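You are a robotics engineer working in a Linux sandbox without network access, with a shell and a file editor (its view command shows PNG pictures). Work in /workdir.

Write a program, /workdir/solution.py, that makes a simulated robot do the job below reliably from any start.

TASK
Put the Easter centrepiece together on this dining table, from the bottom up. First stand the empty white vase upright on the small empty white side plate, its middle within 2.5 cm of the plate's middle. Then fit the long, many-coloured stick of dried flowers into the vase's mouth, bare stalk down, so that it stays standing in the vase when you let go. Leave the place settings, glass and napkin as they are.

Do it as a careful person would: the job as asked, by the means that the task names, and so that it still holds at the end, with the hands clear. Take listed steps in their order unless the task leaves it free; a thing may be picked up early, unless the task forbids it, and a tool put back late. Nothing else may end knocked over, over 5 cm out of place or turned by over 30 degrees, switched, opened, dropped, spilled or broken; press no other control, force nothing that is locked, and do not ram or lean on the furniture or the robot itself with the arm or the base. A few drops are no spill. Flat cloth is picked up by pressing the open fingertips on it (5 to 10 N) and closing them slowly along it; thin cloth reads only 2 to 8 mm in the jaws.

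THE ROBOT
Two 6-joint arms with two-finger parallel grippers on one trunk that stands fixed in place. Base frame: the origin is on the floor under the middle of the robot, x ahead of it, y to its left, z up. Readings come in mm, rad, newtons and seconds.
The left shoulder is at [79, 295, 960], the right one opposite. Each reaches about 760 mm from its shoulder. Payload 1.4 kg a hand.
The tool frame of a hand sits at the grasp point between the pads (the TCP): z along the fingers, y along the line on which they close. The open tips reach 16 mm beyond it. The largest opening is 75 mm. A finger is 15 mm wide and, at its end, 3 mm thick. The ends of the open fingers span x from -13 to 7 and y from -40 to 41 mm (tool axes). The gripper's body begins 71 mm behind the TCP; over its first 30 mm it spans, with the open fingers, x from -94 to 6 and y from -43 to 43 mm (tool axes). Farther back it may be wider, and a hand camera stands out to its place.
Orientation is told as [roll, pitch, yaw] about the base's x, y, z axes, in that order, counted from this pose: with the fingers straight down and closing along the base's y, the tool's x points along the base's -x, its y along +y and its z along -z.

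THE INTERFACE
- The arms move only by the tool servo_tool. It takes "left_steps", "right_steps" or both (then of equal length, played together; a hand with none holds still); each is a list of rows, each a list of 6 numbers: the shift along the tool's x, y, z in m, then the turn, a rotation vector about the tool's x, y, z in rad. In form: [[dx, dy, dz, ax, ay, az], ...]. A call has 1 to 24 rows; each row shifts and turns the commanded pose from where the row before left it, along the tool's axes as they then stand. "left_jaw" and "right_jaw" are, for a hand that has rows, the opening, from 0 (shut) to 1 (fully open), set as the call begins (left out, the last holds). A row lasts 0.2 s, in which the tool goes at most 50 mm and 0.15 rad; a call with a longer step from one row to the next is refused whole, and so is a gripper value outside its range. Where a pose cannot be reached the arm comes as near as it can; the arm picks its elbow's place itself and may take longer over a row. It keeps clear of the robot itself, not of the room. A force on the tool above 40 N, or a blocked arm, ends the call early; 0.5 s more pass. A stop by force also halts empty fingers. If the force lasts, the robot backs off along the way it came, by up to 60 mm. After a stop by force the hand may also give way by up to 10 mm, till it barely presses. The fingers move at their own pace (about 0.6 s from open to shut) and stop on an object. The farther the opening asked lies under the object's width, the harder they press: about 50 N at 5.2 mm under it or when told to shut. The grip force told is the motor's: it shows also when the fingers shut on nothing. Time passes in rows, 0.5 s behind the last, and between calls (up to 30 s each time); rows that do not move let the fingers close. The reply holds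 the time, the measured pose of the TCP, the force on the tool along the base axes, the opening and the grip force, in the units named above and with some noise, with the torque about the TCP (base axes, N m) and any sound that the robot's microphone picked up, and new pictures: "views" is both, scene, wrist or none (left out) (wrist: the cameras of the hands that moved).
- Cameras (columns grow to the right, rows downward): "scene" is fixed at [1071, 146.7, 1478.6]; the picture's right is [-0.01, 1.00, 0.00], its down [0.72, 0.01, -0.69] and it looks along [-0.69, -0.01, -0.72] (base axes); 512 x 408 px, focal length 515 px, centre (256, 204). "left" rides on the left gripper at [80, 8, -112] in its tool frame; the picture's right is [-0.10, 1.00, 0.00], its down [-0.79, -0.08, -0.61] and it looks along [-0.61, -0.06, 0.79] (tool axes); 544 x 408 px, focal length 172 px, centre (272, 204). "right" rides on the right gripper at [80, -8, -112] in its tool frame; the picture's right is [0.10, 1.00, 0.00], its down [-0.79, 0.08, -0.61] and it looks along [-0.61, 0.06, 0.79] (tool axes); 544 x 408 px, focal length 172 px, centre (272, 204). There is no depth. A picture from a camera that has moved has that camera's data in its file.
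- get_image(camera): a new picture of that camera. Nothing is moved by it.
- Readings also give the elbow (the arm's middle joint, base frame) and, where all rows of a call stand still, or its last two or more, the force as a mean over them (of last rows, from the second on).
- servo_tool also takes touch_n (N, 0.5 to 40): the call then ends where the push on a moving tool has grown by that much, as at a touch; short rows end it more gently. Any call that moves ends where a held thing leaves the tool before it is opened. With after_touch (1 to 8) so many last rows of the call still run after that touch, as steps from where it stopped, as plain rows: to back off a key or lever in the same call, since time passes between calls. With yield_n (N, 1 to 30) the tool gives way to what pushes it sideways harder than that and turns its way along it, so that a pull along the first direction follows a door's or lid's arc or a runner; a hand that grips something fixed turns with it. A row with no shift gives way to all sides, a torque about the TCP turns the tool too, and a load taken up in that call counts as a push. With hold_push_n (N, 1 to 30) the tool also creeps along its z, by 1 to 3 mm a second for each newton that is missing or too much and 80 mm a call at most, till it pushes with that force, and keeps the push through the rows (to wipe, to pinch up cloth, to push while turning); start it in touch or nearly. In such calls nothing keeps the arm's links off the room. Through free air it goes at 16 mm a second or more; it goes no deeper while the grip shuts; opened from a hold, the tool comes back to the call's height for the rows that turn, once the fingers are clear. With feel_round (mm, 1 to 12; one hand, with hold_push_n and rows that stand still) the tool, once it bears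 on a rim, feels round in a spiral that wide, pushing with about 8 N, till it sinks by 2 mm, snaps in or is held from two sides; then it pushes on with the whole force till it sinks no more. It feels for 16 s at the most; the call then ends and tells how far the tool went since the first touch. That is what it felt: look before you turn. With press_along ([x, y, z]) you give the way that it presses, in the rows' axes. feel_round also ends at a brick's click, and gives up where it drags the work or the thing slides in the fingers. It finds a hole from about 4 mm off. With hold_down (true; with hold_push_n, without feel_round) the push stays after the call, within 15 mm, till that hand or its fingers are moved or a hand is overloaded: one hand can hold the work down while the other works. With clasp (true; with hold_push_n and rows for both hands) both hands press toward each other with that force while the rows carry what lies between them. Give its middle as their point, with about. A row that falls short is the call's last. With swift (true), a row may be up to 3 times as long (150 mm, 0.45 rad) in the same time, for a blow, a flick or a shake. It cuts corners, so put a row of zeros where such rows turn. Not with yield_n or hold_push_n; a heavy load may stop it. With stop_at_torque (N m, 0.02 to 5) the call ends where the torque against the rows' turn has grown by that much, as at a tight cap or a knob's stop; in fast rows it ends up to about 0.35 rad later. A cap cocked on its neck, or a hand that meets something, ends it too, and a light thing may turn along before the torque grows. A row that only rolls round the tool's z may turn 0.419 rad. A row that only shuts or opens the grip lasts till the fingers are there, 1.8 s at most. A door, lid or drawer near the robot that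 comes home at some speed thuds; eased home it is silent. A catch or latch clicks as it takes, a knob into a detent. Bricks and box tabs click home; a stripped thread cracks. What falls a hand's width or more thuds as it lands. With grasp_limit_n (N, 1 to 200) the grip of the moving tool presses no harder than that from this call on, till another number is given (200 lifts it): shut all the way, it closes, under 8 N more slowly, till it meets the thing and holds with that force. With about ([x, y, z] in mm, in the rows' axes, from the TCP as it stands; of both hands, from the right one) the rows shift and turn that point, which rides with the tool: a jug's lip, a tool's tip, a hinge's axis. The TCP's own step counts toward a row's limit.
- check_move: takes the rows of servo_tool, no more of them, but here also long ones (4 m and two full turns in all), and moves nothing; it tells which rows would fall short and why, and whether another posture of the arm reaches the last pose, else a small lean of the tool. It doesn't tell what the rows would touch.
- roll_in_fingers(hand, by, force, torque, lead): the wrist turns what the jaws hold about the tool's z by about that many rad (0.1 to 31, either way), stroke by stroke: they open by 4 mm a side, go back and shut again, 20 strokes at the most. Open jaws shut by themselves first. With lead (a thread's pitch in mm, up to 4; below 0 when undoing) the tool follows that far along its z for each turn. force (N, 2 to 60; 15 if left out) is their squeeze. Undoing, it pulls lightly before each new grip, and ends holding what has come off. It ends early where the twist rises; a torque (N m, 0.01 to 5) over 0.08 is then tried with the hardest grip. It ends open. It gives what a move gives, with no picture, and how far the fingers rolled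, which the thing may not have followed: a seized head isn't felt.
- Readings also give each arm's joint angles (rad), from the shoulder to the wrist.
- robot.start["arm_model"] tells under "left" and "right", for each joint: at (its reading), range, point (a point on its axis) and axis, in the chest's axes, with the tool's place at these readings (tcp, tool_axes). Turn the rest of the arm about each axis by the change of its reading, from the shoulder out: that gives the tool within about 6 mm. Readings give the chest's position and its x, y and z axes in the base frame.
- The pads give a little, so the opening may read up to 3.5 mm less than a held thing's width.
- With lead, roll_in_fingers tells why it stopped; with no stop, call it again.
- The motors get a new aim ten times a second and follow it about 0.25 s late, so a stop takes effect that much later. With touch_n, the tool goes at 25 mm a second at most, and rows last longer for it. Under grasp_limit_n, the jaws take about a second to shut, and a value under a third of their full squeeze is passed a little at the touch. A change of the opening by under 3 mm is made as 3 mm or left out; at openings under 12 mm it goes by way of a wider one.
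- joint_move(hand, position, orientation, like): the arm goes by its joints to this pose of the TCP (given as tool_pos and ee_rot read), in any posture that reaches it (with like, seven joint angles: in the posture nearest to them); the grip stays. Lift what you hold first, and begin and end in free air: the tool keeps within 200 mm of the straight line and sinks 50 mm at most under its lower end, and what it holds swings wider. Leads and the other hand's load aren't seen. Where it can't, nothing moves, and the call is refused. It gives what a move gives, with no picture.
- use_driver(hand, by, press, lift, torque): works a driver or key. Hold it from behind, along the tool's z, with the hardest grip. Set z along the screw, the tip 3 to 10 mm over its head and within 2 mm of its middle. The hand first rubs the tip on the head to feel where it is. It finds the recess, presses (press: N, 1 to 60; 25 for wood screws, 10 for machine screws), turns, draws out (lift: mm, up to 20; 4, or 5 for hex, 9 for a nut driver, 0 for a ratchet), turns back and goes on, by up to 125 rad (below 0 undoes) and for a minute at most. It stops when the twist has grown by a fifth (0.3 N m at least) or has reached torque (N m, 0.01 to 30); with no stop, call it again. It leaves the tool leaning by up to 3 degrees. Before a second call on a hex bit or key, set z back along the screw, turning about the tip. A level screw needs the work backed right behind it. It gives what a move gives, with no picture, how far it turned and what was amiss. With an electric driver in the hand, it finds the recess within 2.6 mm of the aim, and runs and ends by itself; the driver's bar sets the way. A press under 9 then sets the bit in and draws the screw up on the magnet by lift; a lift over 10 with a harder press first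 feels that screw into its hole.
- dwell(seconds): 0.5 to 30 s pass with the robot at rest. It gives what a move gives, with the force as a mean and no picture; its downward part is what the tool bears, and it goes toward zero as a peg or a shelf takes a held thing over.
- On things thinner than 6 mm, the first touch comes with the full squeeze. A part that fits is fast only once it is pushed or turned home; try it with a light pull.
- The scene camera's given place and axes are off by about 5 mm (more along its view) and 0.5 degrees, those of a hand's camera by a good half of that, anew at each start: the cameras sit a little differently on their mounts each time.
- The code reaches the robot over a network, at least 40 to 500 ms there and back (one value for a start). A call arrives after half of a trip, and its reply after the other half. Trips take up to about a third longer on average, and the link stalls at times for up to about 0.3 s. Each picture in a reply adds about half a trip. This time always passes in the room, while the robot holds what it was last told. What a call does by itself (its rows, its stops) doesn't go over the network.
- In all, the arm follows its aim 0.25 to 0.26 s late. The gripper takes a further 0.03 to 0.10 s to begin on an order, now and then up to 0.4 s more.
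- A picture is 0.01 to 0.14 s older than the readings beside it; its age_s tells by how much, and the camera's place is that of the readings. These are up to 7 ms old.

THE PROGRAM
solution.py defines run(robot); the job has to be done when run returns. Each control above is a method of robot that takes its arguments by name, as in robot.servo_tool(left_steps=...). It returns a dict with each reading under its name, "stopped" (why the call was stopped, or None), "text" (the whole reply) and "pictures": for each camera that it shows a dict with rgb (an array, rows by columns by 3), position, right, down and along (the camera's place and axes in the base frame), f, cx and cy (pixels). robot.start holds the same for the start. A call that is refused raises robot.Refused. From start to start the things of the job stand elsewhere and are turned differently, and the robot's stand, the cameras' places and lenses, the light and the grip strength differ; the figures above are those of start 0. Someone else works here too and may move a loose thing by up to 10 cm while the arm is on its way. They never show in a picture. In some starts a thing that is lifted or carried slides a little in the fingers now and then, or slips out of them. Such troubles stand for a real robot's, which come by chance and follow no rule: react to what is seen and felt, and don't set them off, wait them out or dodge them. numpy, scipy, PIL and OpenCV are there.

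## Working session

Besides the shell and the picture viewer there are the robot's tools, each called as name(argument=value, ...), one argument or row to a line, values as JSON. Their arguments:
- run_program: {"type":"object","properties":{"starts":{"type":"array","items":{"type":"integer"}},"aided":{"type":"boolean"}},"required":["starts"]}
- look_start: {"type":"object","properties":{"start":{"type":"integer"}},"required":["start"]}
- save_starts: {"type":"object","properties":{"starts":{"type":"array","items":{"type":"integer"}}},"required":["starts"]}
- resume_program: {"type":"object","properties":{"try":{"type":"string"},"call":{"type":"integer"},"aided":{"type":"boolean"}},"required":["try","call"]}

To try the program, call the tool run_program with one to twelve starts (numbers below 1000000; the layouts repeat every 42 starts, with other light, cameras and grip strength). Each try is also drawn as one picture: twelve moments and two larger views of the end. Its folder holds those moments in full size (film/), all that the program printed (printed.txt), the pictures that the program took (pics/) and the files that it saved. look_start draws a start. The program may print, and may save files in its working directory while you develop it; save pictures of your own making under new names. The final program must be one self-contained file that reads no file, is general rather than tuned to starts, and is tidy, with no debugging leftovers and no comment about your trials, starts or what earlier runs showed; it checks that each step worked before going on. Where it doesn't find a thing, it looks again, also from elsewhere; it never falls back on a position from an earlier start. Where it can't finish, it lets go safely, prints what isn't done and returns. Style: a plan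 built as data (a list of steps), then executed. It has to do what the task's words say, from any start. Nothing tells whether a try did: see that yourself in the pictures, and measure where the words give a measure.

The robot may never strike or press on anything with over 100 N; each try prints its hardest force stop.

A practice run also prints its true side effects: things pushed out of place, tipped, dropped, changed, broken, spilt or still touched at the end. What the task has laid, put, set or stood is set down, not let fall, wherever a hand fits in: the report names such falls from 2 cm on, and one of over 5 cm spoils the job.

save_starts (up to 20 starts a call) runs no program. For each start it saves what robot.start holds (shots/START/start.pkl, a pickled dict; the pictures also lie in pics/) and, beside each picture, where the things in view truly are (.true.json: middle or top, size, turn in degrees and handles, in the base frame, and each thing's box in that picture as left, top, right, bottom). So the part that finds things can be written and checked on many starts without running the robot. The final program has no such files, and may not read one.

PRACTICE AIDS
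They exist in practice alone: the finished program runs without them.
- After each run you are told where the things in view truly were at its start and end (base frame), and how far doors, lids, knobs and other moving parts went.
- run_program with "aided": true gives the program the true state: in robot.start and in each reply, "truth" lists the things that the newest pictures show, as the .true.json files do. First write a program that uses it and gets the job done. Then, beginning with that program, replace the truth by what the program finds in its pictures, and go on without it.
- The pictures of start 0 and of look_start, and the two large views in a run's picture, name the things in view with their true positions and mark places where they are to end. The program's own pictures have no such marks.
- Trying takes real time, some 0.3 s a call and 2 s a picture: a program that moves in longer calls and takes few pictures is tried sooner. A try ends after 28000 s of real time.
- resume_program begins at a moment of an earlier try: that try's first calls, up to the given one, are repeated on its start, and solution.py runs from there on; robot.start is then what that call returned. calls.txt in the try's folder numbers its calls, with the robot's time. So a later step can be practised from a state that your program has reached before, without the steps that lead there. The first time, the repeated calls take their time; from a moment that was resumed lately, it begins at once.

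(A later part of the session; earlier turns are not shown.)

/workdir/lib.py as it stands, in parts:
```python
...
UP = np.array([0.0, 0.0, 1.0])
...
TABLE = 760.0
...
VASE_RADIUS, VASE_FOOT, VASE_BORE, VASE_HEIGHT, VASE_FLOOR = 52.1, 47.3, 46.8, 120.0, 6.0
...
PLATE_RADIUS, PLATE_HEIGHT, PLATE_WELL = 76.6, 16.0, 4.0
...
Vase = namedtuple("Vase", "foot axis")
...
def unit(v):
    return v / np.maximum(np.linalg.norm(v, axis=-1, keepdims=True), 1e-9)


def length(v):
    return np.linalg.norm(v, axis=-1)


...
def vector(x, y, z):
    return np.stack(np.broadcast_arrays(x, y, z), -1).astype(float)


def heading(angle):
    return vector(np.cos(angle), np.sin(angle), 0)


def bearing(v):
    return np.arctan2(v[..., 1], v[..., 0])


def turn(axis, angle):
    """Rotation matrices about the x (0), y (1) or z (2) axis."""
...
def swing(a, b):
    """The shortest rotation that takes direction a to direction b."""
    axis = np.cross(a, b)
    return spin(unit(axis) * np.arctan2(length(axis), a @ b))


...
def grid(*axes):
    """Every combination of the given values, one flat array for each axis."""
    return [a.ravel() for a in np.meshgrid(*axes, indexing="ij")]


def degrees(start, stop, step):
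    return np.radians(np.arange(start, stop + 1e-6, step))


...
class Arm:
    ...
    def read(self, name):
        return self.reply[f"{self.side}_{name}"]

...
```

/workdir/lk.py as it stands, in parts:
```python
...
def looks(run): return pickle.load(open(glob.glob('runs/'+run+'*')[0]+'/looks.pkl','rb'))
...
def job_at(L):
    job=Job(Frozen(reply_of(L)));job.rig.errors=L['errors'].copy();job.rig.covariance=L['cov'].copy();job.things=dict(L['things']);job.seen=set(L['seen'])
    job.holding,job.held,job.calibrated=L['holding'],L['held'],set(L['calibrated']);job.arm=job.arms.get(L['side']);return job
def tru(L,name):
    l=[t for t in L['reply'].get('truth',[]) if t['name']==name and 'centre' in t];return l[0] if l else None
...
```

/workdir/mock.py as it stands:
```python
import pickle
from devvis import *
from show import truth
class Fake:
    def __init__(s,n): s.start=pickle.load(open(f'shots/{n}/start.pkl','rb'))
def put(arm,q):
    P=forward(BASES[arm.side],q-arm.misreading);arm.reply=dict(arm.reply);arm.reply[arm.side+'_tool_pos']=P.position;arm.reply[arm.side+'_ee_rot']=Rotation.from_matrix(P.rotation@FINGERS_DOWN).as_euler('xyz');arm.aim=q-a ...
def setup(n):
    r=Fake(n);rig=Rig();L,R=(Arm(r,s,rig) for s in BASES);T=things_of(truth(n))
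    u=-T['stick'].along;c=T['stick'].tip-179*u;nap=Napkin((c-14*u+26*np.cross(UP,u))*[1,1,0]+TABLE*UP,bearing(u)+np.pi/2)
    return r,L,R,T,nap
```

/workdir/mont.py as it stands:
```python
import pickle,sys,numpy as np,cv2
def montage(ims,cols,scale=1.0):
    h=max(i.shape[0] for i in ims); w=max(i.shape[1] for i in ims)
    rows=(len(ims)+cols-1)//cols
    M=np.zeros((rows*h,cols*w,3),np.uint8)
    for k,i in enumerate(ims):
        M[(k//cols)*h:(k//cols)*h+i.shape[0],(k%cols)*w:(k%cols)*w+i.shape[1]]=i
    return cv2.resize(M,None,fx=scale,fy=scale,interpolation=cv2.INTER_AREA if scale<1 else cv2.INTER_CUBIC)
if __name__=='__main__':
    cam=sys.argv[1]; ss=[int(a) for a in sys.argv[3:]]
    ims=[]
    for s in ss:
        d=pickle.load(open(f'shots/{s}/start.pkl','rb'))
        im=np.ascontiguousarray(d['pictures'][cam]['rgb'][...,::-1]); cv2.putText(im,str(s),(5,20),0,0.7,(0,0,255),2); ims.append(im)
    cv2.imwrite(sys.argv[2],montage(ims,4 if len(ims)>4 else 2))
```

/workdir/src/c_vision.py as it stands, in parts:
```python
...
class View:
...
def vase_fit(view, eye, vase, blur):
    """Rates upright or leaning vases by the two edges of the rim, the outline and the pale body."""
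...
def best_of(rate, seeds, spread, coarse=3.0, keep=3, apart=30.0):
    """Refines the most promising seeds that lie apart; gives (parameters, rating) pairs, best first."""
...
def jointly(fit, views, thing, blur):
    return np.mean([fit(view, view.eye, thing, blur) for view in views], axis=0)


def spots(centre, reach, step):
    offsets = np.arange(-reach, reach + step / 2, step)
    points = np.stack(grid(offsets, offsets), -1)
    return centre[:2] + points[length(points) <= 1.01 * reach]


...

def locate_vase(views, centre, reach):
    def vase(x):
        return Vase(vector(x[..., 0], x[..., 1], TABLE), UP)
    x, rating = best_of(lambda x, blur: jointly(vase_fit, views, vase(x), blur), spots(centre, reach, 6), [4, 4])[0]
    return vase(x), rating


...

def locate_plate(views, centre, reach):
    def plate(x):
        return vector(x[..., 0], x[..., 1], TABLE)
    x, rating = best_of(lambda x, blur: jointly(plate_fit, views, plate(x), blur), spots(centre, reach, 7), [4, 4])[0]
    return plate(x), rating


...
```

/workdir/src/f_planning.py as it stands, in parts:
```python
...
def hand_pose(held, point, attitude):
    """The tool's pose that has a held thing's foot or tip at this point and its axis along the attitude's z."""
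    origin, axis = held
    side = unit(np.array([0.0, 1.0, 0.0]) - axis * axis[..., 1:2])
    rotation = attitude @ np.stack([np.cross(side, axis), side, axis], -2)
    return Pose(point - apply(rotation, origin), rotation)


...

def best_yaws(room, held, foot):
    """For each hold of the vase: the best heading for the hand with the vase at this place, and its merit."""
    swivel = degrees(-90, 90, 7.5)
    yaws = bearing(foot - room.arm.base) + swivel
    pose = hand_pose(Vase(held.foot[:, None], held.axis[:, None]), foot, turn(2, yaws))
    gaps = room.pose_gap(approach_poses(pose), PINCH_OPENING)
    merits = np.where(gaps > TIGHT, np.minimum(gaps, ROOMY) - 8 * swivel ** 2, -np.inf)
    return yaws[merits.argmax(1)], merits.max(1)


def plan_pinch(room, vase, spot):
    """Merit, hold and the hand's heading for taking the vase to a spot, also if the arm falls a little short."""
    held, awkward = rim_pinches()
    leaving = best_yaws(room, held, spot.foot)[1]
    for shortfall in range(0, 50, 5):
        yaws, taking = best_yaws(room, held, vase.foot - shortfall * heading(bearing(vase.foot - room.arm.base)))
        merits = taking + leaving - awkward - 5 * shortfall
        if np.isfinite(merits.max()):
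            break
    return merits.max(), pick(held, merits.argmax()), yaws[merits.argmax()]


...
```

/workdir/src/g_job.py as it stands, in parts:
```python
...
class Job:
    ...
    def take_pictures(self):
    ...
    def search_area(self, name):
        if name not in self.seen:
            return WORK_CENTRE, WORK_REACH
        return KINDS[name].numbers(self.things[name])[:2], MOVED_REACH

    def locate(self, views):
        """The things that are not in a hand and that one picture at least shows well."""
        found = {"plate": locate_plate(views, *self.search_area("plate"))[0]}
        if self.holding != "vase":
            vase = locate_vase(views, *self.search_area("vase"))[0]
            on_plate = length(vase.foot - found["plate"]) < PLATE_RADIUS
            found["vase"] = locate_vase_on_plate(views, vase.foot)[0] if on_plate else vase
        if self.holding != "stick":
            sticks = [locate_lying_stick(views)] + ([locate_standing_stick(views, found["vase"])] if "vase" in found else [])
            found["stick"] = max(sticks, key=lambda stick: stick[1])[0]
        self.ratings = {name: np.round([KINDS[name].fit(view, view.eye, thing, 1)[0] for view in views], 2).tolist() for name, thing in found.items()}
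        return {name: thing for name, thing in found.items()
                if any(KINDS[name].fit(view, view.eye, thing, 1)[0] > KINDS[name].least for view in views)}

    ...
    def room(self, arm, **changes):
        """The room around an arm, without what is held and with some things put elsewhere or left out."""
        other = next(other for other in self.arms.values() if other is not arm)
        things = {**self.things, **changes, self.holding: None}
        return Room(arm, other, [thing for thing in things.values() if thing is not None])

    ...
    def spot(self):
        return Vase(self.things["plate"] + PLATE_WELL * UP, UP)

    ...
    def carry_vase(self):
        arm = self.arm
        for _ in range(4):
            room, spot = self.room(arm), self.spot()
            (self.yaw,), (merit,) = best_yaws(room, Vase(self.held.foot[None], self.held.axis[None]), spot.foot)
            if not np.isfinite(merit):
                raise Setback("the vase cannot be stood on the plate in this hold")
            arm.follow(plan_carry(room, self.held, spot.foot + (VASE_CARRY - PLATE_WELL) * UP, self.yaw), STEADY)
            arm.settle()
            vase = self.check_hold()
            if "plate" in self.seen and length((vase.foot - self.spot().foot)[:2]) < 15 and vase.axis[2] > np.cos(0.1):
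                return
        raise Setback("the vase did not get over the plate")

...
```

```bash
cd /workdir && cat dev.py final.py sm.sh build.sh && cat t29.py | head -60 && cat devlib.py && ls runs | tail -20 && ls runs/042_start101 && cat runs/042_start101/dev.txt | head -80
```

```text
"""dev wrapper: logs against truth when aided"""
import sys,pickle,time;sys.path.insert(0,'/workdir')
import lib
from lib import *
from devvis import things_of
LOG=[];f0=lambda v:np.round(np.asarray(v,float)).astype(int).tolist()
out=open('dev.txt','w')
def say(*a):
    print(*a,file=out);out.flush()
class Spy:
    def __init__(s,r): s.r=r;s.start=r.start;s.Refused=r.Refused;s.n=0;s.last=r.start
    def servo_tool(s,**k):
        rep=s.r.servo_tool(**k);s.n+=1;s.last=rep
        LOG.append((s.n,{a:b for a,b in k.items()},{a:b for a,b in rep.items() if a not in('pictures',)}))
        return rep
def hook(name,after):
    f=getattr(Job,name)
    def g(job,*a,**k):
        t0=time.process_time();r=f(job,*a,**k);after(job,name,time.process_time()-t0);return r
    g.__name__=name;setattr(Job,name,g)
    for goal in PLAN:
        goal.steps[:]=[g if s is f else s for s in goal.steps]
def tr(job): return job.robot.last.get('truth') or []
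def one(job,n):
    l=[t for t in tr(job) if t['name']==n and 'centre' in t];return l[0] if l else None
def centre(n,t): return t.foot+60*t.axis if n=='vase' else t.tip+179*t.along if n=='stick' else t+8*UP
NAMES={'vase':'vase','plate':'side plate','stick':'dried flower palm'}
def head(job): return f"#{job.robot.n} t={job.robot.last['clock']:.0f}"
def looked(job,name,dt):
    o=[]
    for n in sorted(job.seen):
        t=one(job,NAMES[n]);c=centre(n,job.things[n]);o.append(f"{n} {max(job.ratings[n]):.2f} {f0(c)}"+(f" err {f0(c-t['centre'])}" if t else '')+(f" tilt {np.degrees(np.arccos(job.things[n].axis[2])):.0f}/{t and t['tilt']}" if n=='vase' and c[2]>821 else ''))
    say(head(job),f'look {dt:.1f}s',' | '.join(o),'MISSING '+str({k:[round(x,2) for x in v] for k,v in job.ratings.items() if k not in job.seen}) if set(job.ratings)-job.seen else '')
    say('      ',[(a,b,round(float(np.linalg.norm(c)),1)) for a,b,c in getattr(job.rig,'last',[])],'L',np.round(np.degrees(job.rig.errors_of('left')[:6]),1).tolist(),f0(job.rig.errors_of('left')[6:9]))
def heldf(job,name,dt):
    n=job.holding;th=carried(job.arm.pose,job.held);t=one(job,NAMES[n]);c=centre(n,th)
    say('       HELD',*locate_held.last,('depth %.0f'%(120+job.held[0]@job.held[1]) if n=='vase' else 's %.0f'%-(job.held[0]@job.held[1])),'w',job.arm.read('width'),'tilt %.0f'%np.degrees(np.arccos(th[1][2])),f0(c),(f"err {f0(c-t['centre'])} {t.get('tilt')} {t.get('foot_top_z')}" if t else ''))
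def stepped(job,name,dt):
    a=job.arm
    say(head(job),name,f'{dt:.1f}s',*((a.side,'tcp',f0(a.pose.position),'miss',f0(a.miss()),'q',np.round(a.joints,2).tolist(),'w',a.read('width'),'g',a.read('finger_force'),'F',a.read('contact_force')) if a else ()))
    if name=='straddle': say('       hold',f0(job.held[0]),np.round(job.held[1],2).tolist(),'tilt %.0f'%np.degrees(np.arccos(-a.pose.rotation[2,2])))
def surveyed(job,name,dt):
    t=one(job,'folded daffodil napkin');b,r,o=getattr(locate_napkin,'last',(np.zeros(3),0,[]));say(head(job),'survey',f0(b[:2]),f0(np.degrees(b[2])),round(r,2),np.round(o,2),t and t['centre'],[f0(a.pose.position) for a in job.arms.values()])
import copy
LOOKS=[]
_look=Job.look
def look(job):
    before=dict(n=job.robot.n+1,errors=job.rig.errors.copy(),cov=job.rig.covariance.copy(),things=dict(job.things),seen=set(job.seen),holding=job.holding,held=job.held,side=job.arm and job.arm.side,calibrated=set(job.calibrated))
    _look(job)
    rep=job.robot.last
    before.update(reply={k:v for k,v in rep.items() if k!='pictures'},shots={c:{k:(cv2.imencode('.png',np.asarray(v))[1] if k=='rgb' else v) for k,v in sh.items()} for c,sh in rep['pictures'].items()},errors2=job.rig.errors.copy(),things2=dict(job.things))
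    LOOKS.append(before)
Job.look=look
hook('look',looked);hook('check_hold',heldf);hook('survey',surveyed)
for n in ('straddle','close_on','release','back_out','lift_vase','carry_vase','lift_stick','raise_stick_over_vase'): hook(n,stepped)
_init=Setback.__init__
def init(s,*a): _init(s,*a);say('   SETBACK',*a)
Setback.__init__=init
def run(robot):
    try: lib.run(Spy(robot))
    finally: pickle.dump(LOG,open('log.pkl','wb'));pickle.dump(LOOKS,open('looks.pkl','wb'))
import re,glob
parts=[open(f).read().strip('\n') for f in sorted(glob.glob('/workdir/src/[a-z]_*.py'))]
s='\n\n\n'.join(parts)+'\n'
s=''.join(l for l in s.splitlines(True) if not re.match(r'\s*(self\.ratings|self\.last|locate_napkin\.last|locate_held\.last) = ',l))
open('/workdir/solution.py','w').write(s)
print(len(s.splitlines()),'lines; longest',max(map(len,s.splitlines())))
#!/bin/sh
# short view of a run's log
for r in "$@"; do echo "=== $r"; grep -v "^       \[" runs/$r/dev.txt | sed -e 's/ look [0-9.]*s/ L/' -e 's/ [0-9.]*s left/ l/' -e 's/ [0-9.]*s right/ R/' -e 's/, /,/g' | cut -c1-230; done
#!/bin/sh
cd /workdir; cat src/[a-z]_*.py > lib.py
import sys,time
from lk import *
def mockjob(n):
    r,L,R,T,nap=setup(n);job=Job(Frozen(r.start));job.take_pictures();job.things=dict(T,napkin=nap)
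    targets=np.vstack([np.atleast_2d(KINDS[name].marks(thing) if name in KINDS else thing.fold + 80 * UP) for name, thing in job.things.items()])
    for a in job.arms.values():
        q=plan_post(job.room(a),targets,np.array(r.start['pictures']['scene']['position']),[])
        if q is not None: put(a,q)
    return job
if __name__=='__main__':
  for n in map(int,sys.argv[1:]):
    job=mockjob(n);o=[]
    for a in job.arms.values():
        m,held,yaw=plan_pinch(job.room(a,vase=None),job.things['vase'],job.spot())
        if np.isfinite(m): o.append(f'vase {a.side} {m:.0f} side {-np.sign(held.foot[1]):.0f} tilt {np.degrees(np.arccos(-held.axis[2])):.0f} yaw {np.degrees(yaw):.0f}')
    m,g,a=job.best_pick(job.things['stick'])
    if np.isfinite(m): o.append(f'stick {a.side} {m:.0f} s {g.place} along {np.round(g.held.along,2).tolist()} spin {np.degrees(g.spin):.0f}')
    else:
        st=job.things['stick'];t0=time.time();m,g,D,a=job.best_drag();o.append(f'drag {time.time()-t0:.0f}s {m:.0f} {D} '+(f'{a.side} s {g.place} along {np.round(g.held.along,2).tolist()} spin {np.degrees(g.spin):.0f}' if g else ''))
        for D in (40,80,120,160,200):
            m,g,a=job.best_pick(slid(st,D));o.append(f'\n  {D}: {m:.0f} '+(f'{a.side} s {g.place} along {np.round(g.held.along,2).tolist()} spin {np.degrees(g.spin):.0f}' if np.isfinite(m) else ''))
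        for a in job.arms.values():
            m,g,D=plan_stick_drag(job.room(a,stick=None),st,120);o.append(f'\n drag {a.side} {m:.0f} {D} '+(f's {g.place} along {np.round(g.held.along,2).tolist()} spin {np.degrees(g.spin):.0f}' if np.isfinite(m) else ''))
    print(n,*o,flush=True)
import numpy as np,pickle
from scipy.spatial.transform import Rotation as Rot
np.set_printoptions(precision=1,suppress=True,linewidth=170)
R0=np.diag([-1.,1,-1])
def rpy(r,p,y): return Rot.from_euler('xyz',[r,p,y]).as_matrix()@R0
def deg(r,p,y): return rpy(*np.radians([r,p,y]))
class H:
    def __init__(s,robot,side):
        s.robot=robot;s.side=side;s.last=robot.start;s.p,s.R=s.meas();s.log=[]
    def meas(s,r=None):
        r=r or s.last
        return np.array(r[s.side+'_tool_pos']),rpy(*r[s.side+'_ee_rot'])
    def rows(s,p,R,step=30,rstep=0.12):
        rv=Rot.from_matrix(s.R.T@R).as_rotvec(); n=max(1,int(np.ceil(max(np.linalg.norm(p-s.p)/step,np.linalg.norm(rv)/rstep))))
        out=[];Rc=s.R
        for i in range(n):
            out.append(list(Rc.T@(p-s.p)/n/1000)+list(rv/n));Rc=Rc@Rot.from_rotvec(rv/n).as_matrix()
        return [[float(x) for x in r] for r in out]
    def go(s,p,R=None,jaw=None,views=None,step=30,rstep=0.12,still=0,tag='',**kw):
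        p=np.array(p,float);R=s.R if R is None else R
        rows=s.rows(p,R,step,rstep)+[[0.]*6]*still
        while rows:
            a=dict(kw);a[s.side+'_steps']=rows[:24];rows=rows[24:]
            if jaw is not None:a[s.side+'_jaw']=jaw
            if views and not rows:a['views']=views
            r=s.robot.servo_tool(**a)
            if r['stopped']:break
        s.last=r;s.p,s.R=p,R
        s.report(tag)
        return r
    def report(s,tag=''):
        r=s.last;mp,mR=s.meas()
        print(f"{tag} t={r['clock']:.1f} cmd{s.p} err{mp-s.p} rot{np.degrees(Rot.from_matrix(mR@s.R.T).as_rotvec())} F{r[s.side+'_contact_force']} w={r[s.side+'_width']} g={r[s.side+'_finger_force']} stop={r['stopped']}")
        s.log.append((tag,s.p.copy(),s.R.copy(),r))
    def sync(s): s.p,s.R=s.meas()
024_start103
025_start101
026_start101
027_start101
028_start101
029_start101
030_start101
031_start101
032_start101
033_start101
034_start101
035_start101
036_start101
037_start101
038_start101
039_start101
040_start101
041_start101
042_start101
042_start3
calls.txt
dev.txt
film
film.png
log.pkl
looks.pkl
pics
printed.txt
solution.py
#1 t=1 look 1.9s plate 0.79 [484, -61, 768] err [-4, 3, 0] | stick 0.71 [425, 14, 776] err [-4, 2, 0] | vase 0.65 [626, 173, 820] err [-7, 3, 0] 
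       [('sp', 0.94, 1.1), ('sv', 0.76, 0.3), ('ss', 0.71, 0.4), ('rp', 0.91, 0.4), ('rs', 0.29, 1.1), ('lv', 0.5, 0.3), ('ls', 0.37, 0.5)] L [0.1, -0.2, -0.7, -2.2, -1.4, 1.0] [-10, 9, -2]
#4 t=15 look 2.3s plate 0.88 [484, -58, 768] err [-4, 6, 0] | stick 0.70 [425, 17, 776] err [-4, 5, 0] | vase 0.69 [626, 177, 820] err [-7, 7, 0] 
       [('sp', 0.94, 1.1), ('sv', 0.77, 0.4), ('ss', 0.7, 0.2), ('rp', 0.91, 0.9), ('rv', 0.68, 1.3), ('rs', 0.58, 0.6), ('lp', 0.53, 4.3), ('lv', 0.72, 0.2), ('ls', 0.44, 0.6)] L [-0.3, 0.1, -0.8, -2.4, -1.3, 1.1] [-15, 16, 1]
#4 t=15 survey [398, 33] 142 0.26 [0.16] [374.0, 45.0, 837.0] [[419, 321, 1036], [380, -315, 943]]
#6 t=25 look 2.4s plate 0.88 [484, -58, 768] err [-4, 6, 0] | stick 0.72 [425, 18, 776] err [-4, 6, 0] | vase 0.65 [627, 176, 820] err [-6, 6, 0] 
       [('sp', 0.94, 0.9), ('sv', 0.72, 0.3), ('ss', 0.72, 0.2), ('rp', 0.92, 0.8), ('rv', 0.67, 0.9), ('rs', 0.59, 0.4), ('lv', 0.74, 0.6)] L [-0.2, 0.4, -0.8, -2.4, -1.4, 0.9] [-17, 16, 2]
#8 t=30 look 2.3s plate 0.89 [484, -58, 768] err [-4, 6, 0] | stick 0.73 [425, 18, 776] err [-4, 6, 0] | vase 0.58 [627, 177, 820] err [-6, 7, 0] 
       [('sp', 0.94, 0.8), ('sv', 0.56, 0.4), ('ss', 0.73, 0.2), ('rp', 0.92, 0.6), ('rv', 0.61, 0.7), ('rs', 0.6, 0.5), ('lv', 0.67, 0.6)] L [-0.1, 0.5, -0.7, -2.6, -1.3, 0.8] [-18, 15, 3]
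#10 t=36 straddle 0.0s left tcp [625, 130, 856] miss [0, -1, 0] q [-0.32, 0.96, 1.04, 0.41, 0.05, 0.06] w 52.0 g 0.1 F [-8.3, 2.7, -1.1]
       hold [71, 45, 66] [-0.67, 0.0, -0.74] tilt 42
#12 t=39 close_on 0.0s left tcp [628, 133, 859] miss [3, 2, 2] q [-0.31, 0.96, 1.04, 0.41, 0.06, 0.06] w 7.8 g 56.8 F [-0.9, -0.5, 2.8]
#15 t=44 look 1.6s plate 0.88 [484, -58, 768] err [-4, 6, 0] | stick 0.74 [425, 18, 776] err [-4, 6, 0] 
       [('sp', 0.94, 0.8), ('ss', 0.74, 0.4), ('rp', 0.91, 0.8), ('rs', 0.6, 0.5)] L [-0.2, 0.5, -0.7, -2.6, -1.3, 0.8] [-18, 15, 3]
       HELD [0.53 0.46 0.52] [ 0.04 -0.06 -0.02] [-2. -0.  6. -1.  1. -1.] depth 21 w 7.0 tilt 3 [614, 179, 841] err [-6, 6, 0] 3 [777.0, 905.0]
#15 t=44 lift_vase 1.8s left tcp [607, 136, 882] miss [-7, 2, -12] q [-0.32, 0.89, 1.05, 0.52, 0.05, 0.06] w 7.0 g 56.8 F [2.7, -1.1, -5.1]
   SETBACK stopped in row 15 (left hand): the held thing left the tool; the commanded pose is now the measured one
#23 t=59 back_out 0.0s left tcp [476, 2, 1031] miss [0, 1, -2] q [-0.66, 0.57, 1.02, 0.82, 0.14, 0.07] w 51.9 g 0.1 F [-0.7, 1.3, -3.4]
#24 t=60 look 2.7s plate 0.82 [484, -58, 768] err [-4, 6, 0] | stick 0.58 [409, 25, 776] err [-5, 6, 0] MISSING {'vase': [0.3, 0.33, 0.28]}
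       [('sp', 0.79, 0.9), ('ss', 0.55, 0.4), ('rp', 0.84, 0.8), ('rs', 0.58, 0.5), ('lp', 0.54, 1.6)] L [-0.0, 0.5, -0.3, -3.1, -1.2, 0.8] [-18, 15, 6]
#27 t=71 look 2.5s plate 0.80 [483, -57, 768] err [-5, 7, 0] | stick 0.59 [409, 25, 776] err [-5, 6, 0] MISSING {'vase': [0.3, 0.3, 0.13]}
       [('sp', 0.79, 1.0), ('ss', 0.56, 0.4), ('rp', 0.85, 0.7), ('rs', 0.64, 1.7), ('ls', 0.44, 0.8)] L [-0.1, 0.6, 0.1, -3.3, -1.2, 0.7] [-19, 16, 9]
#30 t=85 look 2.9s plate 0.73 [484, -58, 768] err [-4, 6, 0] | stick 0.51 [410, 25, 776] err [-4, 6, 0] | vase 0.43 [523, 51, 820] err [-4, 13, -9] 
       [('sp', 0.8, 1.0), ('sv', 0.44, 4.1), ('ss', 0.55, 0.5), ('rp', 0.85, 0.5), ('rv', 0.5, 1.5), ('rs', 0.58, 2.0), ('ls', 0.36, 0.9)] L [0.0, 0.4, 0.5, -3.7, -1.1, 0.7] [-16, 16, 9]
#30 t=85 survey [398, 33] 142 0.26 [0.16] [369.0, 48.0, 837.0] [[274, 253, 1055], [370, -300, 1064]]
#32 t=94 look 2.3s plate 0.76 [485, -58, 768] err [-3, 6, 0] | stick 0.55 [410, 25, 776] err [-4, 6, 0] MISSING {'vase': [0.26, 0.19, 0.18]}
       [('sp', 0.8, 0.7), ('ss', 0.56, 0.4), ('ls', 0.36, 0.4)] L [0.1, 0.4, 0.6, -3.8, -1.1, 0.7] [-15, 15, 8]
   SETBACK the vase is no longer where it was
#35 t=101 back_out 0.0s right tcp [518, -11, 1044] miss [2, 1, -3] q [0.56, 0.56, 0.95, 0.91, 0.07, 0.08] w 52.0 g 0.1 F [-0.5, 0.2, -2.2]
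#36 t=102 look 2.5s plate 0.76 [485, -58, 768] err [-3, 6, 0] | stick 0.55 [410, 25, 776] err [-4, 6, 0] MISSING {'vase': [0.26, 0.24, 0.18]}
       [('sp', 0.8, 0.7), ('ss', 0.56, 0.3), ('ls', 0.36, 0.3)] L [0.1, 0.4, 0.6, -3.8, -1.1, 0.7] [-15, 15, 9]
#38 t=111 look 2.8s plate 0.81 [485, -58, 768] err [-3, 6, 0] | stick 0.59 [410, 25, 776] err [-4, 6, 0] MISSING {'vase': [0.3, 0.34, 0.16]}
       [('sp', 0.79, 0.7), ('ss', 0.56, 0.5), ('rp', 0.86, 0.7), ('rs', 0.63, 1.5), ('ls', 0.36, 0.5)] L [0.1, 0.4, 0.7, -3.8, -1.1, 0.7] [-15, 14, 8]
#41 t=124 look 2.9s plate 0.80 [485, -57, 768] err [-3, 7, 0] | stick 0.56 [411, 25, 776] err [-3, 6, 0] | vase 0.43 [523, 51, 820] err [-4, 13, -9] 
       [('sp', 0.79, 0.8), ('sv', 0.45, 5.2), ('ss', 0.56, 0.4), ('rp', 0.85, 1.1), ('rv', 0.46, 0.8), ('rs', 0.62, 1.5), ('ls', 0.43, 0.5)] L [0.2, 0.4, 1.0, -4.0, -1.1, 0.7] [-15, 14, 11]
#41 t=124 survey [398, 33] 142 0.26 [0.16] [369.0, 48.0, 837.0] [[407, 335, 1033], [367, -297, 1057]]
#43 t=133 look 2.1s plate 0.74 [485, -58, 768] err [-3, 6, 0] | stick 0.55 [411, 26, 776] err [-3, 7, 0] MISSING {'vase': [0.29, 0.17, 0.13]}
       [('sp', 0.78, 0.7), ('ss', 0.56, 0.5), ('ls', 0.42, 0.4)] L [0.2, 0.4, 1.1, -4.1, -1.1, 0.8] [-15, 13, 11]
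   SETBACK the vase is no longer where it was
#46 t=140 back_out 0.0s right tcp [518, -12, 1042] miss [2, -1, -4] q [0.56, 0.56, 0.93, 0.93, 0.07, 0.08] w 52.0 g 0.1 F [3.3, 2.9, 0.4]
#47 t=141 look 2.7s plate 0.75 [485, -58, 768] err [-3, 6, 0] | stick 0.55 [411, 26, 776] err [-3, 7, 0] MISSING {'vase': [0.25, 0.25, 0.32]}
       [('sp', 0.79, 0.9), ('ss', 0.56, 0.4), ('ls', 0.42, 0.3)] L [0.2, 0.3, 1.2, -4.1, -1.1, 0.8] [-15, 13, 11]
#49 t=150 look 2.5s plate 0.81 [485, -57, 768] err [-3, 7, 0] | stick 0.61 [411, 25, 776] err [-3, 6, 0] MISSING {'vase': [0.3, 0.32, 0.13]}
       [('sp', 0.79, 0.9), ('ss', 0.56, 0.4), ('rp', 0.87, 0.7), ('rs', 0.64, 1.5), ('ls', 0.42, 0.4)] L [0.2, 0.3, 1.2, -4.1, -1.1, 0.8] [-15, 12, 11]
#52 t=164 look 2.5s plate 0.81 [485, -58, 768] err [-3, 6, 0] | stick 0.54 [411, 24, 776] err [-3, 5, 0] MISSING {'vase': [0.29, 0.37, 0.12]}
       [('sp', 0.79, 0.7), ('ss', 0.56, 0.5), ('rp', 0.86, 0.5), ('rs', 0.57, 1.2), ('ls', 0.33, 0.5)] L [0.2, 0.3, 0.7, -3.8, -1.1, 0.9] [-15, 13, 8]
#56 t=184 look 2.3s plate 0.64 [485, -58, 768] err [-3, 6, 0] | stick 0.52 [411, 23, 776] err [-3, 4, 0] MISSING {'vase': [0.3, 0.31, 0.07]}
       [('sp', 0.78, 0.7), ('ss', 0.56, 0.7), ('rp', 0.82, 0.9), ('rs', 0.4, 1.9), ('ls', 0.51, 0.9)] L [0.2, 0.3, 0.9, -3.8, -1.1, 0.9] [-14, 15, 10]
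#59 t=195 look 2.7s plate 0.76 [486, -57, 768] err [-2, 7, 0] | stick 0.55 [411, 25, 776] err [-3, 6, 0] MISSING {'vase': [0.22, 0.25, 0.27]}
       [('sp', 0.79, 0.7), ('ss', 0.56, 0.5), ('rp', 0.83, 0.6), ('rs', 0.59, 1.3), ('ls', 0.52, 1.1)] L [0.2, 0.3, 0.7, -3.6, -1.2, 1.0] [-14, 13, 8]
#62 t=208 look 2.5s plate 0.78 [486, -58, 768] err [-2, 6, 0] | stick 0.61 [411, 24, 776] err [-3, 5, 0] MISSING {'vase': [0.25, 0.24, 0.21]}
       [('sp', 0.79, 0.7), ('ss', 0.56, 0.6), ('rp', 0.85, 0.8), ('rs', 0.65, 1.7), ('ls', 0.38, 1.0)] L [0.1, 0.2, 0.5, -3.6, -1.1, 1.1] [-15, 12, 4]
```

View /workdir/runs/042_start101/film.png

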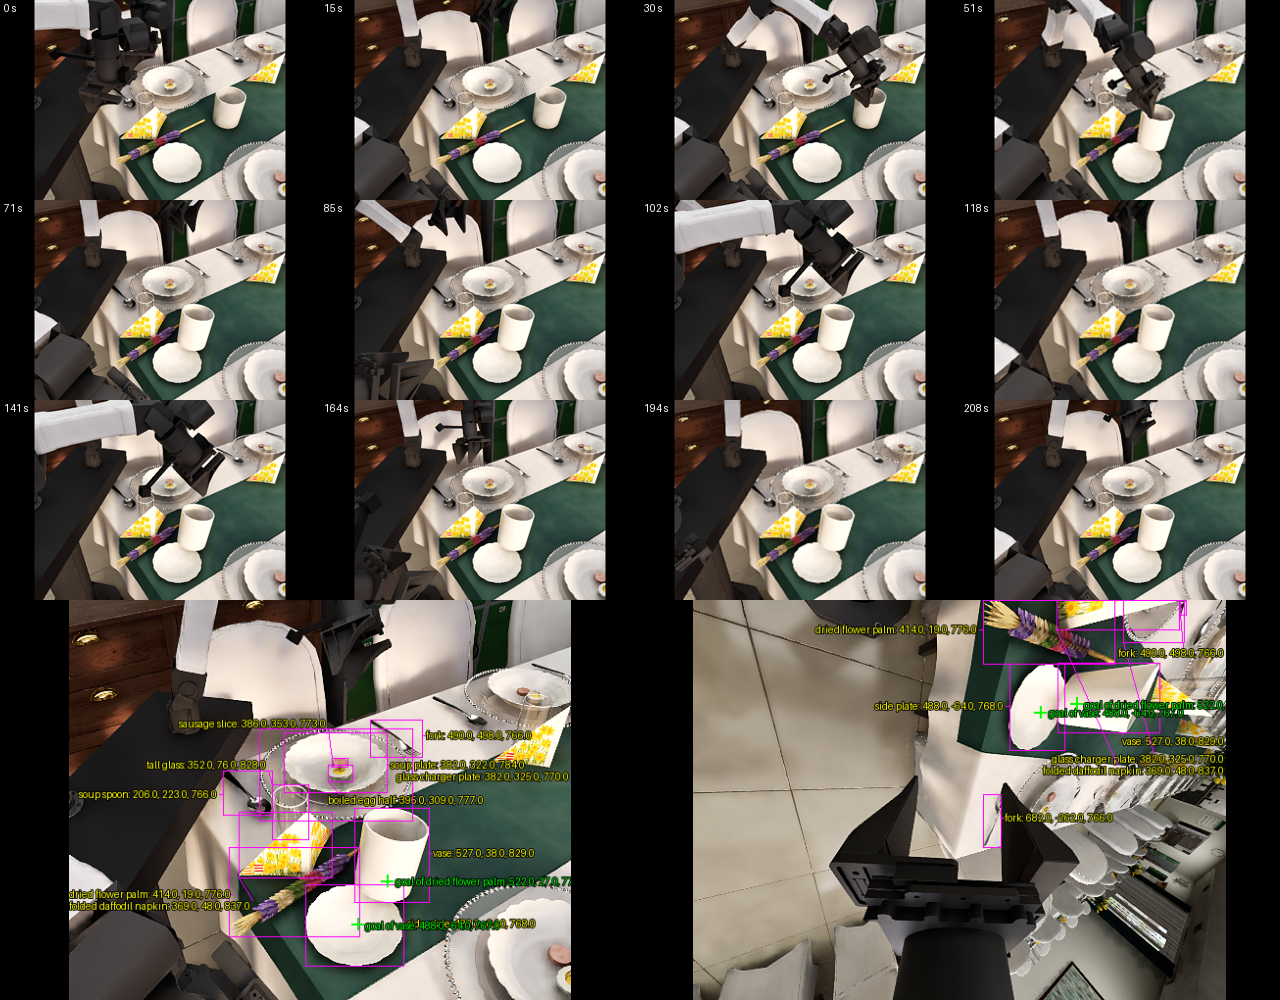

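```bash
cd /workdir && cat lk.py && cat t36.py t42.py | head -80; cat runs/042_start101/printed.txt; cat devvis.py | head -60
```

```text
import sys,glob,pickle,re
from mock import *
from mont import montage
np.set_printoptions(precision=2,suppress=True,linewidth=190)
def looks(run): return pickle.load(open(glob.glob('runs/'+run+'*')[0]+'/looks.pkl','rb'))
def reply_of(L):
    r=dict(L['reply']);r['pictures']={c:{k:(cv2.imdecode(v,1) if k=='rgb' else v) for k,v in sh.items()} for c,sh in L['shots'].items()};return r
class Frozen:
    Refused=KeyError
    def __init__(s,r): s.start=s.last=r
    def servo_tool(s,**k): return s.start
def job_at(L):
    job=Job(Frozen(reply_of(L)));job.rig.errors=L['errors'].copy();job.rig.covariance=L['cov'].copy();job.things=dict(L['things']);job.seen=set(L['seen'])
    job.holding,job.held,job.calibrated=L['holding'],L['held'],set(L['calibrated']);job.arm=job.arms.get(L['side']);return job
def tru(L,name):
    l=[t for t in L['reply'].get('truth',[]) if t['name']==name and 'centre' in t];return l[0] if l else None
def pictures(job,extra={},k=1):
    ims=[]
    for v in job.views:
        im=bgr(job.robot.start['pictures'][v.camera],k)
        draw(im,v,**{n:t for n,t in job.things.items() if n!=job.holding},k=k)
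        if job.holding: draw(im,v,**{job.holding:carried(job.arm.pose,job.held)},col=(255,0,0),k=k)
        if extra: draw(im,v,**extra,col=(0,255,0),k=k)
        ims.append(im)
    return ims
if __name__=='__main__':
    ims=[]
    for a in sys.argv[1:]:
        run,n=a.split(':');L=[l for l in looks(run) if l['n']==int(n)][0];job=job_at(L);job.look();print(a,job.ratings,tru(L,'vase'))
        ims+=pictures(job)
    cv2.imwrite('v/c.png',montage(ims,3,1.0))
from t29 import *
import lib
def gs(g): return f's {g.place} along {np.round(g.held.along,2).tolist()} spin {np.degrees(g.spin):.0f}'
for n in map(int,sys.argv[1:]):
    job=mockjob(n);job.things['vase']=job.spot();job.middle=runner_middle([v for v in job.views if v.camera=='scene'][0],job.things['plate']);o=[]
    lib.bare_runner0=getattr(lib,'bare_runner0',lib.bare_runner)
    st=job.things['stick'];lib.bare_runner=lambda views,p:(p-st.tip)@st.along<280
    t0=time.time();dr=job.best_drags();o.append(f'{time.time()-t0:.1f}s')
    for g,D,a in dr:
        o.append(f'| drag {D:.0f} {a.side[0]} {gs(g)}');job.things['stick']=slid(job.things['stick'],D)
    lib.bare_runner=lib.bare_runner0
    m,g,a=job.best_pick(job.things['stick'])
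    if g:
        P=grip_pose(g,job.things['stick']);put(a,a.solve(P));a.aim=a.read_joints()
        L=plan_stick_lift(job.room(a,stick=None),g.held,job.way_inward())
        q=a.solve(L[-1]);mi,az,tw=plan_insertion(job.room(a,stick=None),g.held,job.things['vase'],q,job.middle)
        o.append(f'| pick {a.side[0]} {m:.0f} {gs(g)} inward {job.way_inward():.0f} lift {[int(-(p.position-P.position)@st.along) for p in L]} az {np.degrees(az):.0f} q {q} -> {a.solve(insertion_poses(g.held,job.things["vase"],az,tw)[0])}')
    print(n,*o,flush=True)
from t29 import *
for n,xy in ((6,None),(6,(760,26)),(6,(790,34)),(6,(810,20)),(6,(800,-30)),(30,None),(30,(830,260)),(9,None),(0,None)):
    job=mockjob(n);v=job.things['vase'] if xy is None else Vase(vector(*xy,760),UP);o=[]
    for a in job.arms.values():
        m,held,yaw=plan_pinch(job.room(a,vase=None),v,job.spot())
        if np.isfinite(m):
            P=pinch_pose(a,held,v,yaw);o.append(f'{a.side} {m:.0f} side {-np.sign(held.foot[1]):.0f} tilt {np.degrees(np.arccos(-held.axis[2])):.0f} depth {120+held.foot@held.axis:.0f} yaw {np.degrees(yaw):.0f} short {length(carried(P,held).foot-v.foot):.0f} q3 {[round(float(a.solve(p)[2]),2) for p in approach_poses(P)]}')
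    print(n,v.foot[:2],*o,flush=True)
Setback: stopped in row 15 (left hand): the held thing left the tool; the commanded pose is now the measured one
Setback: the vase is no longer where it was
Setback: the vase is no longer where it was
Giving up: not in sight: vase
Not done: stand the vase on the side plate
Not done: stand the flower stick in the vase
from lib import *
import cv2
def things_of(T):
    T={t['name']:t for t in reversed(T) if 'centre' in t}
    out={}
    if 'vase' in T: out['vase']=Vase(np.array(T['vase']['centre'])-60*UP,UP)
    if 'side plate' in T: out['plate']=np.r_[T['side plate']['centre'][:2],TABLE]
    if 'dried flower palm' in T:
        t=T['dried flower palm'];a=heading(np.radians(t['yaw']));out['stick']=Stick(np.array(t['centre'])-179*a,a)
    return out
def draw(im,view,vase=None,plate=None,stick=None,napkin=None,col=(0,0,255),k=1):
    def line(P):
        px=(view.project(view.eye,np.asarray(P)[None])[0]+.5)*k-.5
        cv2.polylines(im,[np.clip(px*16,-1e5,1e5).astype(np.int32)],False,col,1,cv2.LINE_AA,4)
    a=np.linspace(0,2*np.pi,60)
    if vase is not None:
        f=unit(np.cross(vase.axis,[1,0,0]));s=np.cross(vase.axis,f)
        for z,r in ((0,VASE_RADIUS),(VASE_HEIGHT,VASE_RADIUS)): line(circle((vase.foot+z*vase.axis)[None],f[None],s[None],r,a)[0])
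    if plate is not None: line(circle((plate+PLATE_HEIGHT*UP)[None],np.eye(3)[:1],np.eye(3)[1:2],PLATE_RADIUS,a)[0])
    if stick is not None:
        side=unit(np.cross(stick.along,view.eye.position[0]-stick.tip))
        for n,s,e,r in STICK_BANDS: line([stick.tip+t*stick.along+g*r*side for t,g in ((s,1),(e,1),(e,-1),(s,-1),(s,1))])
    if napkin is not None:
        i=heading(napkin.heading);c=np.cross(UP,i)
        for g in (-1,1): line([napkin.fold,napkin.fold+NAPKIN_HEIGHT*UP,napkin.fold+NAPKIN_WING[0]*i+g*NAPKIN_WING[1]*c,napkin.fold])
    return im
def bgr(shot,k=1):
    im=np.ascontiguousarray(np.asarray(shot['rgb'])[...,::-1])
    return cv2.resize(im,None,fx=k,fy=k,interpolation=cv2.INTER_CUBIC) if k!=1 else im
```

```bash
cd /workdir && python3 - <<'E'
import re
p='src/c_vision.py';s=open(p).read()
a=s.index('def locate_vase(views');b=s.index('def locate_plate(')
new='''def locate_leaning_vase(views, centre, plate):
    """The vase leans where one side of its foot rests on something, such as the plate's rising rim."""
    def vase(x):
        axis = unit(vector(x[..., 2], x[..., 3], 1))
        foot = x[..., :2] - VASE_HEIGHT * axis[..., :2]
        on_plate = length(foot + VASE_FOOT * unit(axis[..., :2]) - plate[:2]) < PLATE_RADIUS
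        height = TABLE + PLATE_WELL * on_plate + VASE_FOOT * length(axis[..., :2])
        return Vase(vector(foot[..., 0], foot[..., 1], height), axis)
    mouths, leans = spots(centre, 28, 4), spots(np.zeros(2), 0.32, 0.08)
    mouth, lean = grid(np.arange(len(mouths)), np.arange(len(leans)))
    x, rating = best_of(lambda x, blur: jointly(vase_fit, views, vase(x), blur), np.c_[mouths[mouth], leans[lean]],
                        [3, 3, 0.04, 0.04], keep=2, apart=6)[0]
    return vase(x), rating


def locate_vase(views, centre, reach, plate):
    """Off the plate the vase counts as upright, unless the pictures clearly show it leaning."""
    def vase(x):
        return Vase(vector(x[..., 0], x[..., 1], TABLE), UP)
    found = best_of(lambda x, blur: jointly(vase_fit, views, vase(x), blur), spots(centre, reach, 6), [4, 4])
    x, rating = found[0]
    leaning = max((locate_leaning_vase(views, place, plate) for place, value in found if value > 0.75 * rating),
                  key=lambda fit: fit[1])
    locate_vase.last = rating, leaning
    return leaning if length(x - plate[:2]) < PLATE_RADIUS or leaning[1] > rating + 0.08 else (vase(x), rating)


'''
open(p,'w').write(s[:a]+new+s[b:])
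p='src/g_job.py';s=open(p).read()
a=s.index('            vase = locate_vase(views');b=s.index('        if self.holding != "stick":')
open(p,'w').write(s[:a]+'            found["vase"] = locate_vase(views, *self.search_area("vase"), found["plate"])[0]\n'+s[b:])
E
sh build.sh
cat > t43.py <<'E'
from lk import *
import time
for run in sys.argv[1:]:
  for L in looks(run):
    if L['holding']=='vase': continue
    job=job_at(L);job.take_pictures();views=[v for v in job.views if v.camera in job.calibrated]
    pl=L['things2'].get('plate')
    t0=time.time();v,r=locate_vase(views,*job.search_area('vase'),pl);dt=time.time()-t0
    up,(lv,lr)=locate_vase.last;t=tru(L,'vase');tp=tru(L,'side plate')
    off=(pl[:2]-tp['centre'][:2]) if tp else 0
    print(run,L['n'],f'{dt:.1f}s up {up:.2f} lean {lr:.2f} d {lr-up:.2f} tilt {np.degrees(np.arccos(lv.axis[2])):.0f}','LEAN' if v is lv else '',t and (t['tilt'],np.round(v.foot+60*v.axis-t['centre']-np.r_[off,0] if tp else 0).tolist()),np.round([vase_fit(w,w.eye,v,1)[0] for w in views],2))
E
python3 t43.py 042_start101 042_start3
```

```text
042_start101 1 0.3s up 0.65 lean 0.67 d 0.02 tilt 1  (0, [-8.0, -11.0, 0.0]) [0.65]
042_start101 4 1.3s up 0.44 lean 0.45 d 0.00 tilt 0  (0, [-2.0, -1.0, 0.0]) [0.69 0.02 0.62]
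042_start101 6 1.3s up 0.55 lean 0.60 d 0.05 tilt 1  (0, [-2.0, -0.0, 0.0]) [0.65 0.63 0.36]
042_start101 8 0.9s up 0.54 lean 0.56 d 0.01 tilt 0  (0, [-1.0, 1.0, 0.0]) [0.5  0.56 0.58]
042_start101 24 1.4s up 0.30 lean 0.54 d 0.24 tilt 13 LEAN (13, [-1.0, 0.0, -0.0]) [0.7  0.46 0.46]
042_start101 27 1.7s up 0.24 lean 0.53 d 0.28 tilt 14 LEAN (13, [-1.0, 2.0, 0.0]) [0.55 0.44 0.58]
042_start101 30 1.7s up 0.28 lean 0.54 d 0.26 tilt 14 LEAN (13, [-1.0, -2.0, 0.0]) [0.6  0.53 0.49]
042_start101 32 1.1s up 0.21 lean 0.43 d 0.22 tilt 13 LEAN (13, [-1.0, 1.0, -0.0]) [0.59 0.21 0.49]
042_start101 36 1.6s up 0.23 lean 0.48 d 0.25 tilt 13 LEAN (13, [-1.0, 1.0, -0.0]) [0.66 0.31 0.47]
042_start101 38 1.5s up 0.27 lean 0.56 d 0.28 tilt 13 LEAN (13, [-2.0, 2.0, -0.0]) [0.61 0.53 0.53]
042_start101 41 1.3s up 0.28 lean 0.58 d 0.30 tilt 13 LEAN (13, [0.0, -1.0, 0.0]) [0.58 0.63 0.51]
042_start101 43 1.2s up 0.20 lean 0.44 d 0.25 tilt 13 LEAN (13, [-2.0, 2.0, -0.0]) [0.61 0.19 0.53]
042_start101 47 1.6s up 0.27 lean 0.52 d 0.25 tilt 13 LEAN (13, [-2.0, 1.0, 0.0]) [0.69 0.31 0.57]
042_start101 49 1.6s up 0.25 lean 0.57 d 0.31 tilt 13 LEAN (13, [-2.0, 2.0, 0.0]) [0.56 0.58 0.56]
042_start101 52 1.7s up 0.26 lean 0.57 d 0.31 tilt 14 LEAN (13, [-2.0, -1.0, 1.0]) [0.67 0.66 0.37]
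042_start101 56 1.6s up 0.23 lean 0.58 d 0.36 tilt 13 LEAN (13, [-2.0, 1.0, -0.0]) [0.68 0.42 0.65]
042_start101 59 1.7s up 0.25 lean 0.53 d 0.28 tilt 13 LEAN (13, [-2.0, 5.0, 0.0]) [0.41 0.49 0.68]
042_start101 62 1.7s up 0.23 lean 0.56 d 0.32 tilt 15 LEAN (13, [-1.0, -2.0, 1.0]) [0.6  0.5  0.56]
042_start3 1 0.3s up 0.84 lean 0.87 d 0.03 tilt 1  (0, [-0.0, 4.0, 0.0]) [0.84]
042_start3 4 1.2s up 0.40 lean 0.47 d 0.07 tilt 5  (0, [-1.0, 2.0, 0.0]) [0.83 0.19 0.2 ]
042_start3 6 0.9s up 0.54 lean 0.55 d 0.02 tilt 1  (0, [-2.0, 0.0, 0.0]) [0.74 0.6  0.28]
042_start3 8 0.9s up 0.58 lean 0.59 d 0.02 tilt 0  (0, [-2.0, -1.0, 0.0]) [0.61 0.56 0.56]
042_start3 30 1.3s up 0.54 lean 0.61 d 0.08 tilt 0 LEAN (0, [-1.0, 0.0, 0.0]) [0.8  0.73 0.3 ]
042_start3 32 1.2s up 0.44 lean 0.63 d 0.18 tilt 0 LEAN (0, [-0.0, -0.0, 0.0]) [0.86 0.7  0.32]
042_start3 34 0.9s up 0.46 lean 0.67 d 0.21 tilt 1 LEAN (0, [-1.0, 0.0, 0.0]) [0.86 0.68 0.48]
042_start3 36 0.9s up 0.43 lean 0.63 d 0.19 tilt 0 LEAN (0, [-0.0, 1.0, 0.0]) [0.8  0.69 0.39]
042_start3 51 1.3s up 0.45 lean 0.60 d 0.15 tilt 1 LEAN (0, [-1.0, 0.0, 0.0]) [0.89 0.69 0.21]
042_start3 53 1.2s up 0.47 lean 0.63 d 0.15 tilt 0 LEAN (0, [0.0, 1.0, 0.0]) [0.85 0.73 0.3 ]
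042_start3 55 0.9s up 0.45 lean 0.65 d 0.20 tilt 1 LEAN (0, [-1.0, 0.0, 1.0]) [0.85 0.69 0.41]
042_start3 57 1.3s up 0.45 lean 0.60 d 0.15 tilt 0 LEAN (0, [-0.0, 1.0, 0.0]) [0.87 0.7  0.23]
042_start3 73 0.9s up 0.48 lean 0.61 d 0.13 tilt 0 LEAN (0, [-0.0, 1.0, 0.0]) [0.89 0.7  0.25]
042_start3 75 1.2s up 0.53 lean 0.67 d 0.14 tilt 0 LEAN (0, [0.0, 1.0, 0.0]) [0.89 0.72 0.39]
042_start3 77 1.3s up 0.48 lean 0.62 d 0.14 tilt 0 LEAN (0, [0.0, 0.0, 0.0]) [0.87 0.72 0.25]
042_start3 79 1.3s up 0.48 lean 0.62 d 0.14 tilt 0 LEAN (0, [-0.0, 0.0, 0.0]) [0.89 0.72 0.25]
042_start3 95 0.9s up 0.48 lean 0.61 d 0.13 tilt 0 LEAN (0, [0.0, 1.0, 0.0]) [0.87 0.72 0.25]
042_start3 97 1.3s up 0.49 lean 0.72 d 0.23 tilt 0 LEAN (0, [-0.0, 1.0, 0.0]) [0.87 0.72 0.56]
042_start3 99 1.2s up 0.47 lean 0.61 d 0.14 tilt 0 LEAN (0, [-1.0, 1.0, 0.0]) [0.88 0.7  0.25]
042_start3 101 1.2s up 0.48 lean 0.62 d 0.14 tilt 0 LEAN (0, [-1.0, 0.0, 0.0]) [0.9  0.71 0.25]
042_start3 113 1.3s up 0.47 lean 0.63 d 0.16 tilt 0 LEAN (0, [-1.0, 1.0, 0.0]) [0.9  0.74 0.25]
042_start3 117 0.9s up 0.48 lean 0.64 d 0.16 tilt 0 LEAN (0, [-0.0, 1.0, 0.0]) [0.86 0.77 0.29]
042_start3 120 0.9s up 0.45 lean 0.61 d 0.17 tilt 1 LEAN (0, [-0.0, 1.0, 0.0]) [0.86 0.76 0.23]
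042_start3 126 0.9s up 0.48 lean 0.59 d 0.11 tilt 0 LEAN (0, [0.0, 0.0, 0.0]) [0.8  0.66 0.31]
042_start3 130 1.2s up 0.54 lean 0.50 d -0.04 tilt 0 LEAN (0, [-1.0, 1.0, 0.0]) [0.74 0.51 0.26]
```

```bash
cd /workdir && python3 - <<'E'
p='src/c_vision.py';s=open(p).read()
s=s.replace("    locate_vase.last = rating, leaning\n","").replace("leaning[1] > rating + 0.08","leaning[1] > rating + 0.12")
open(p,'w').write(s)
p='src/f_planning.py';s=open(p).read()
s=s.replace('''def best_yaws(room, held, foot):
    """For each hold of the vase: the best heading for the hand with the vase at this place, and its merit."""
    swivel = degrees(-90, 90, 7.5)
    yaws = bearing(foot - room.arm.base) + swivel
    pose = hand_pose(Vase(held.foot[:, None], held.axis[:, None]), foot, turn(2, yaws))
''','''def best_yaws(room, held, vase):
    """For each hold of the vase: the best heading for the hand with the vase standing so, and its merit."""
    swivel = degrees(-90, 90, 7.5)
    yaws = bearing(vase.foot - room.arm.base) + swivel
    pose = hand_pose(Vase(held.foot[:, None], held.axis[:, None]), vase.foot, swing(UP, vase.axis) @ turn(2, yaws))
''')
s=s.replace('''    leaving = best_yaws(room, held, spot.foot)[1]
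    for shortfall in range(0, 50, 5):
        yaws, taking = best_yaws(room, held, vase.foot - shortfall * heading(bearing(vase.foot - room.arm.base)))
''','''    leaving, outward = best_yaws(room, held, spot)[1], heading(bearing(vase.foot - room.arm.base))
    for shortfall in range(0, 50, 5):
        yaws, taking = best_yaws(room, held, Vase(vase.foot - shortfall * outward, vase.axis))
''')
open(p,'w').write(s)
p='src/g_job.py';s=open(p).read()
s=s.replace("self.held.axis[None]), spot.foot)","self.held.axis[None]), spot)")
open(p,'w').write(s)
E
grep -n "best_yaws" src/*.py; sh build.sh; cp dev.py solution.py; python3 t29.py 0 9
```

```text
src/f_planning.py:194:def best_yaws(room, held, vase):
src/f_planning.py:207:    leaving, outward = best_yaws(room, held, spot)[1], heading(bearing(vase.foot - room.arm.base))
src/f_planning.py:209:        yaws, taking = best_yaws(room, held, Vase(vase.foot - shortfall * outward, vase.axis))
src/g_job.py:235:            (self.yaw,), (merit,) = best_yaws(room, Vase(self.held.foot[None], self.held.axis[None]), spot)Traceback (most recent call last):
  File "/workdir/t29.py", line 16, in <module>
    m,g,a=job.best_pick(job.things['stick'])
          ~~~~~~~~~~~~~^^^^^^^^^^^^^^^^^^^^^
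  File "/workdir/lib.py", line 1426, in best_pick
    return max(((*plan_stick_pick(self.room(arm, stick=None), stick, self.things["vase"], self.middle), arm)
                for arm in self.arms.values()), key=lambda plan: plan[0])
  File "/workdir/lib.py", line 1426, in <genexpr>
    return max(((*plan_stick_pick(self.room(arm, stick=None), stick, self.things["vase"], self.middle), arm)
                  ~~~~~~~~~~~~~~~^^^^^^^^^^^^^^^^^^^^^^^^^^^^^^^^^^^^^^^^^^^^^^^^^^^^^^^^^^^^^^^^^^^^^
  File "/workdir/lib.py", line 1129, in plan_stick_pick
    merit = merits[k] + plan_insertion(room, grip.held, vase, lifted, middle)[0]
                        ~~~~~~~~~~~~~~^^^^^^^^^^^^^^^^^^^^^^^^^^^^^^^^^^^^^^^
  File "/workdir/lib.py", line 1111, in plan_insertion
    awkward = 6 * length(room.arm.solve(poses[0]) - joints) - 8 * np.cos(azimuth - bearing(middle - vase.foot))
                                                                                           ~~~~~~~^~~~~~~~~~~
TypeError: unsupported operand type(s) for -: 'NoneType' and 'float'
```

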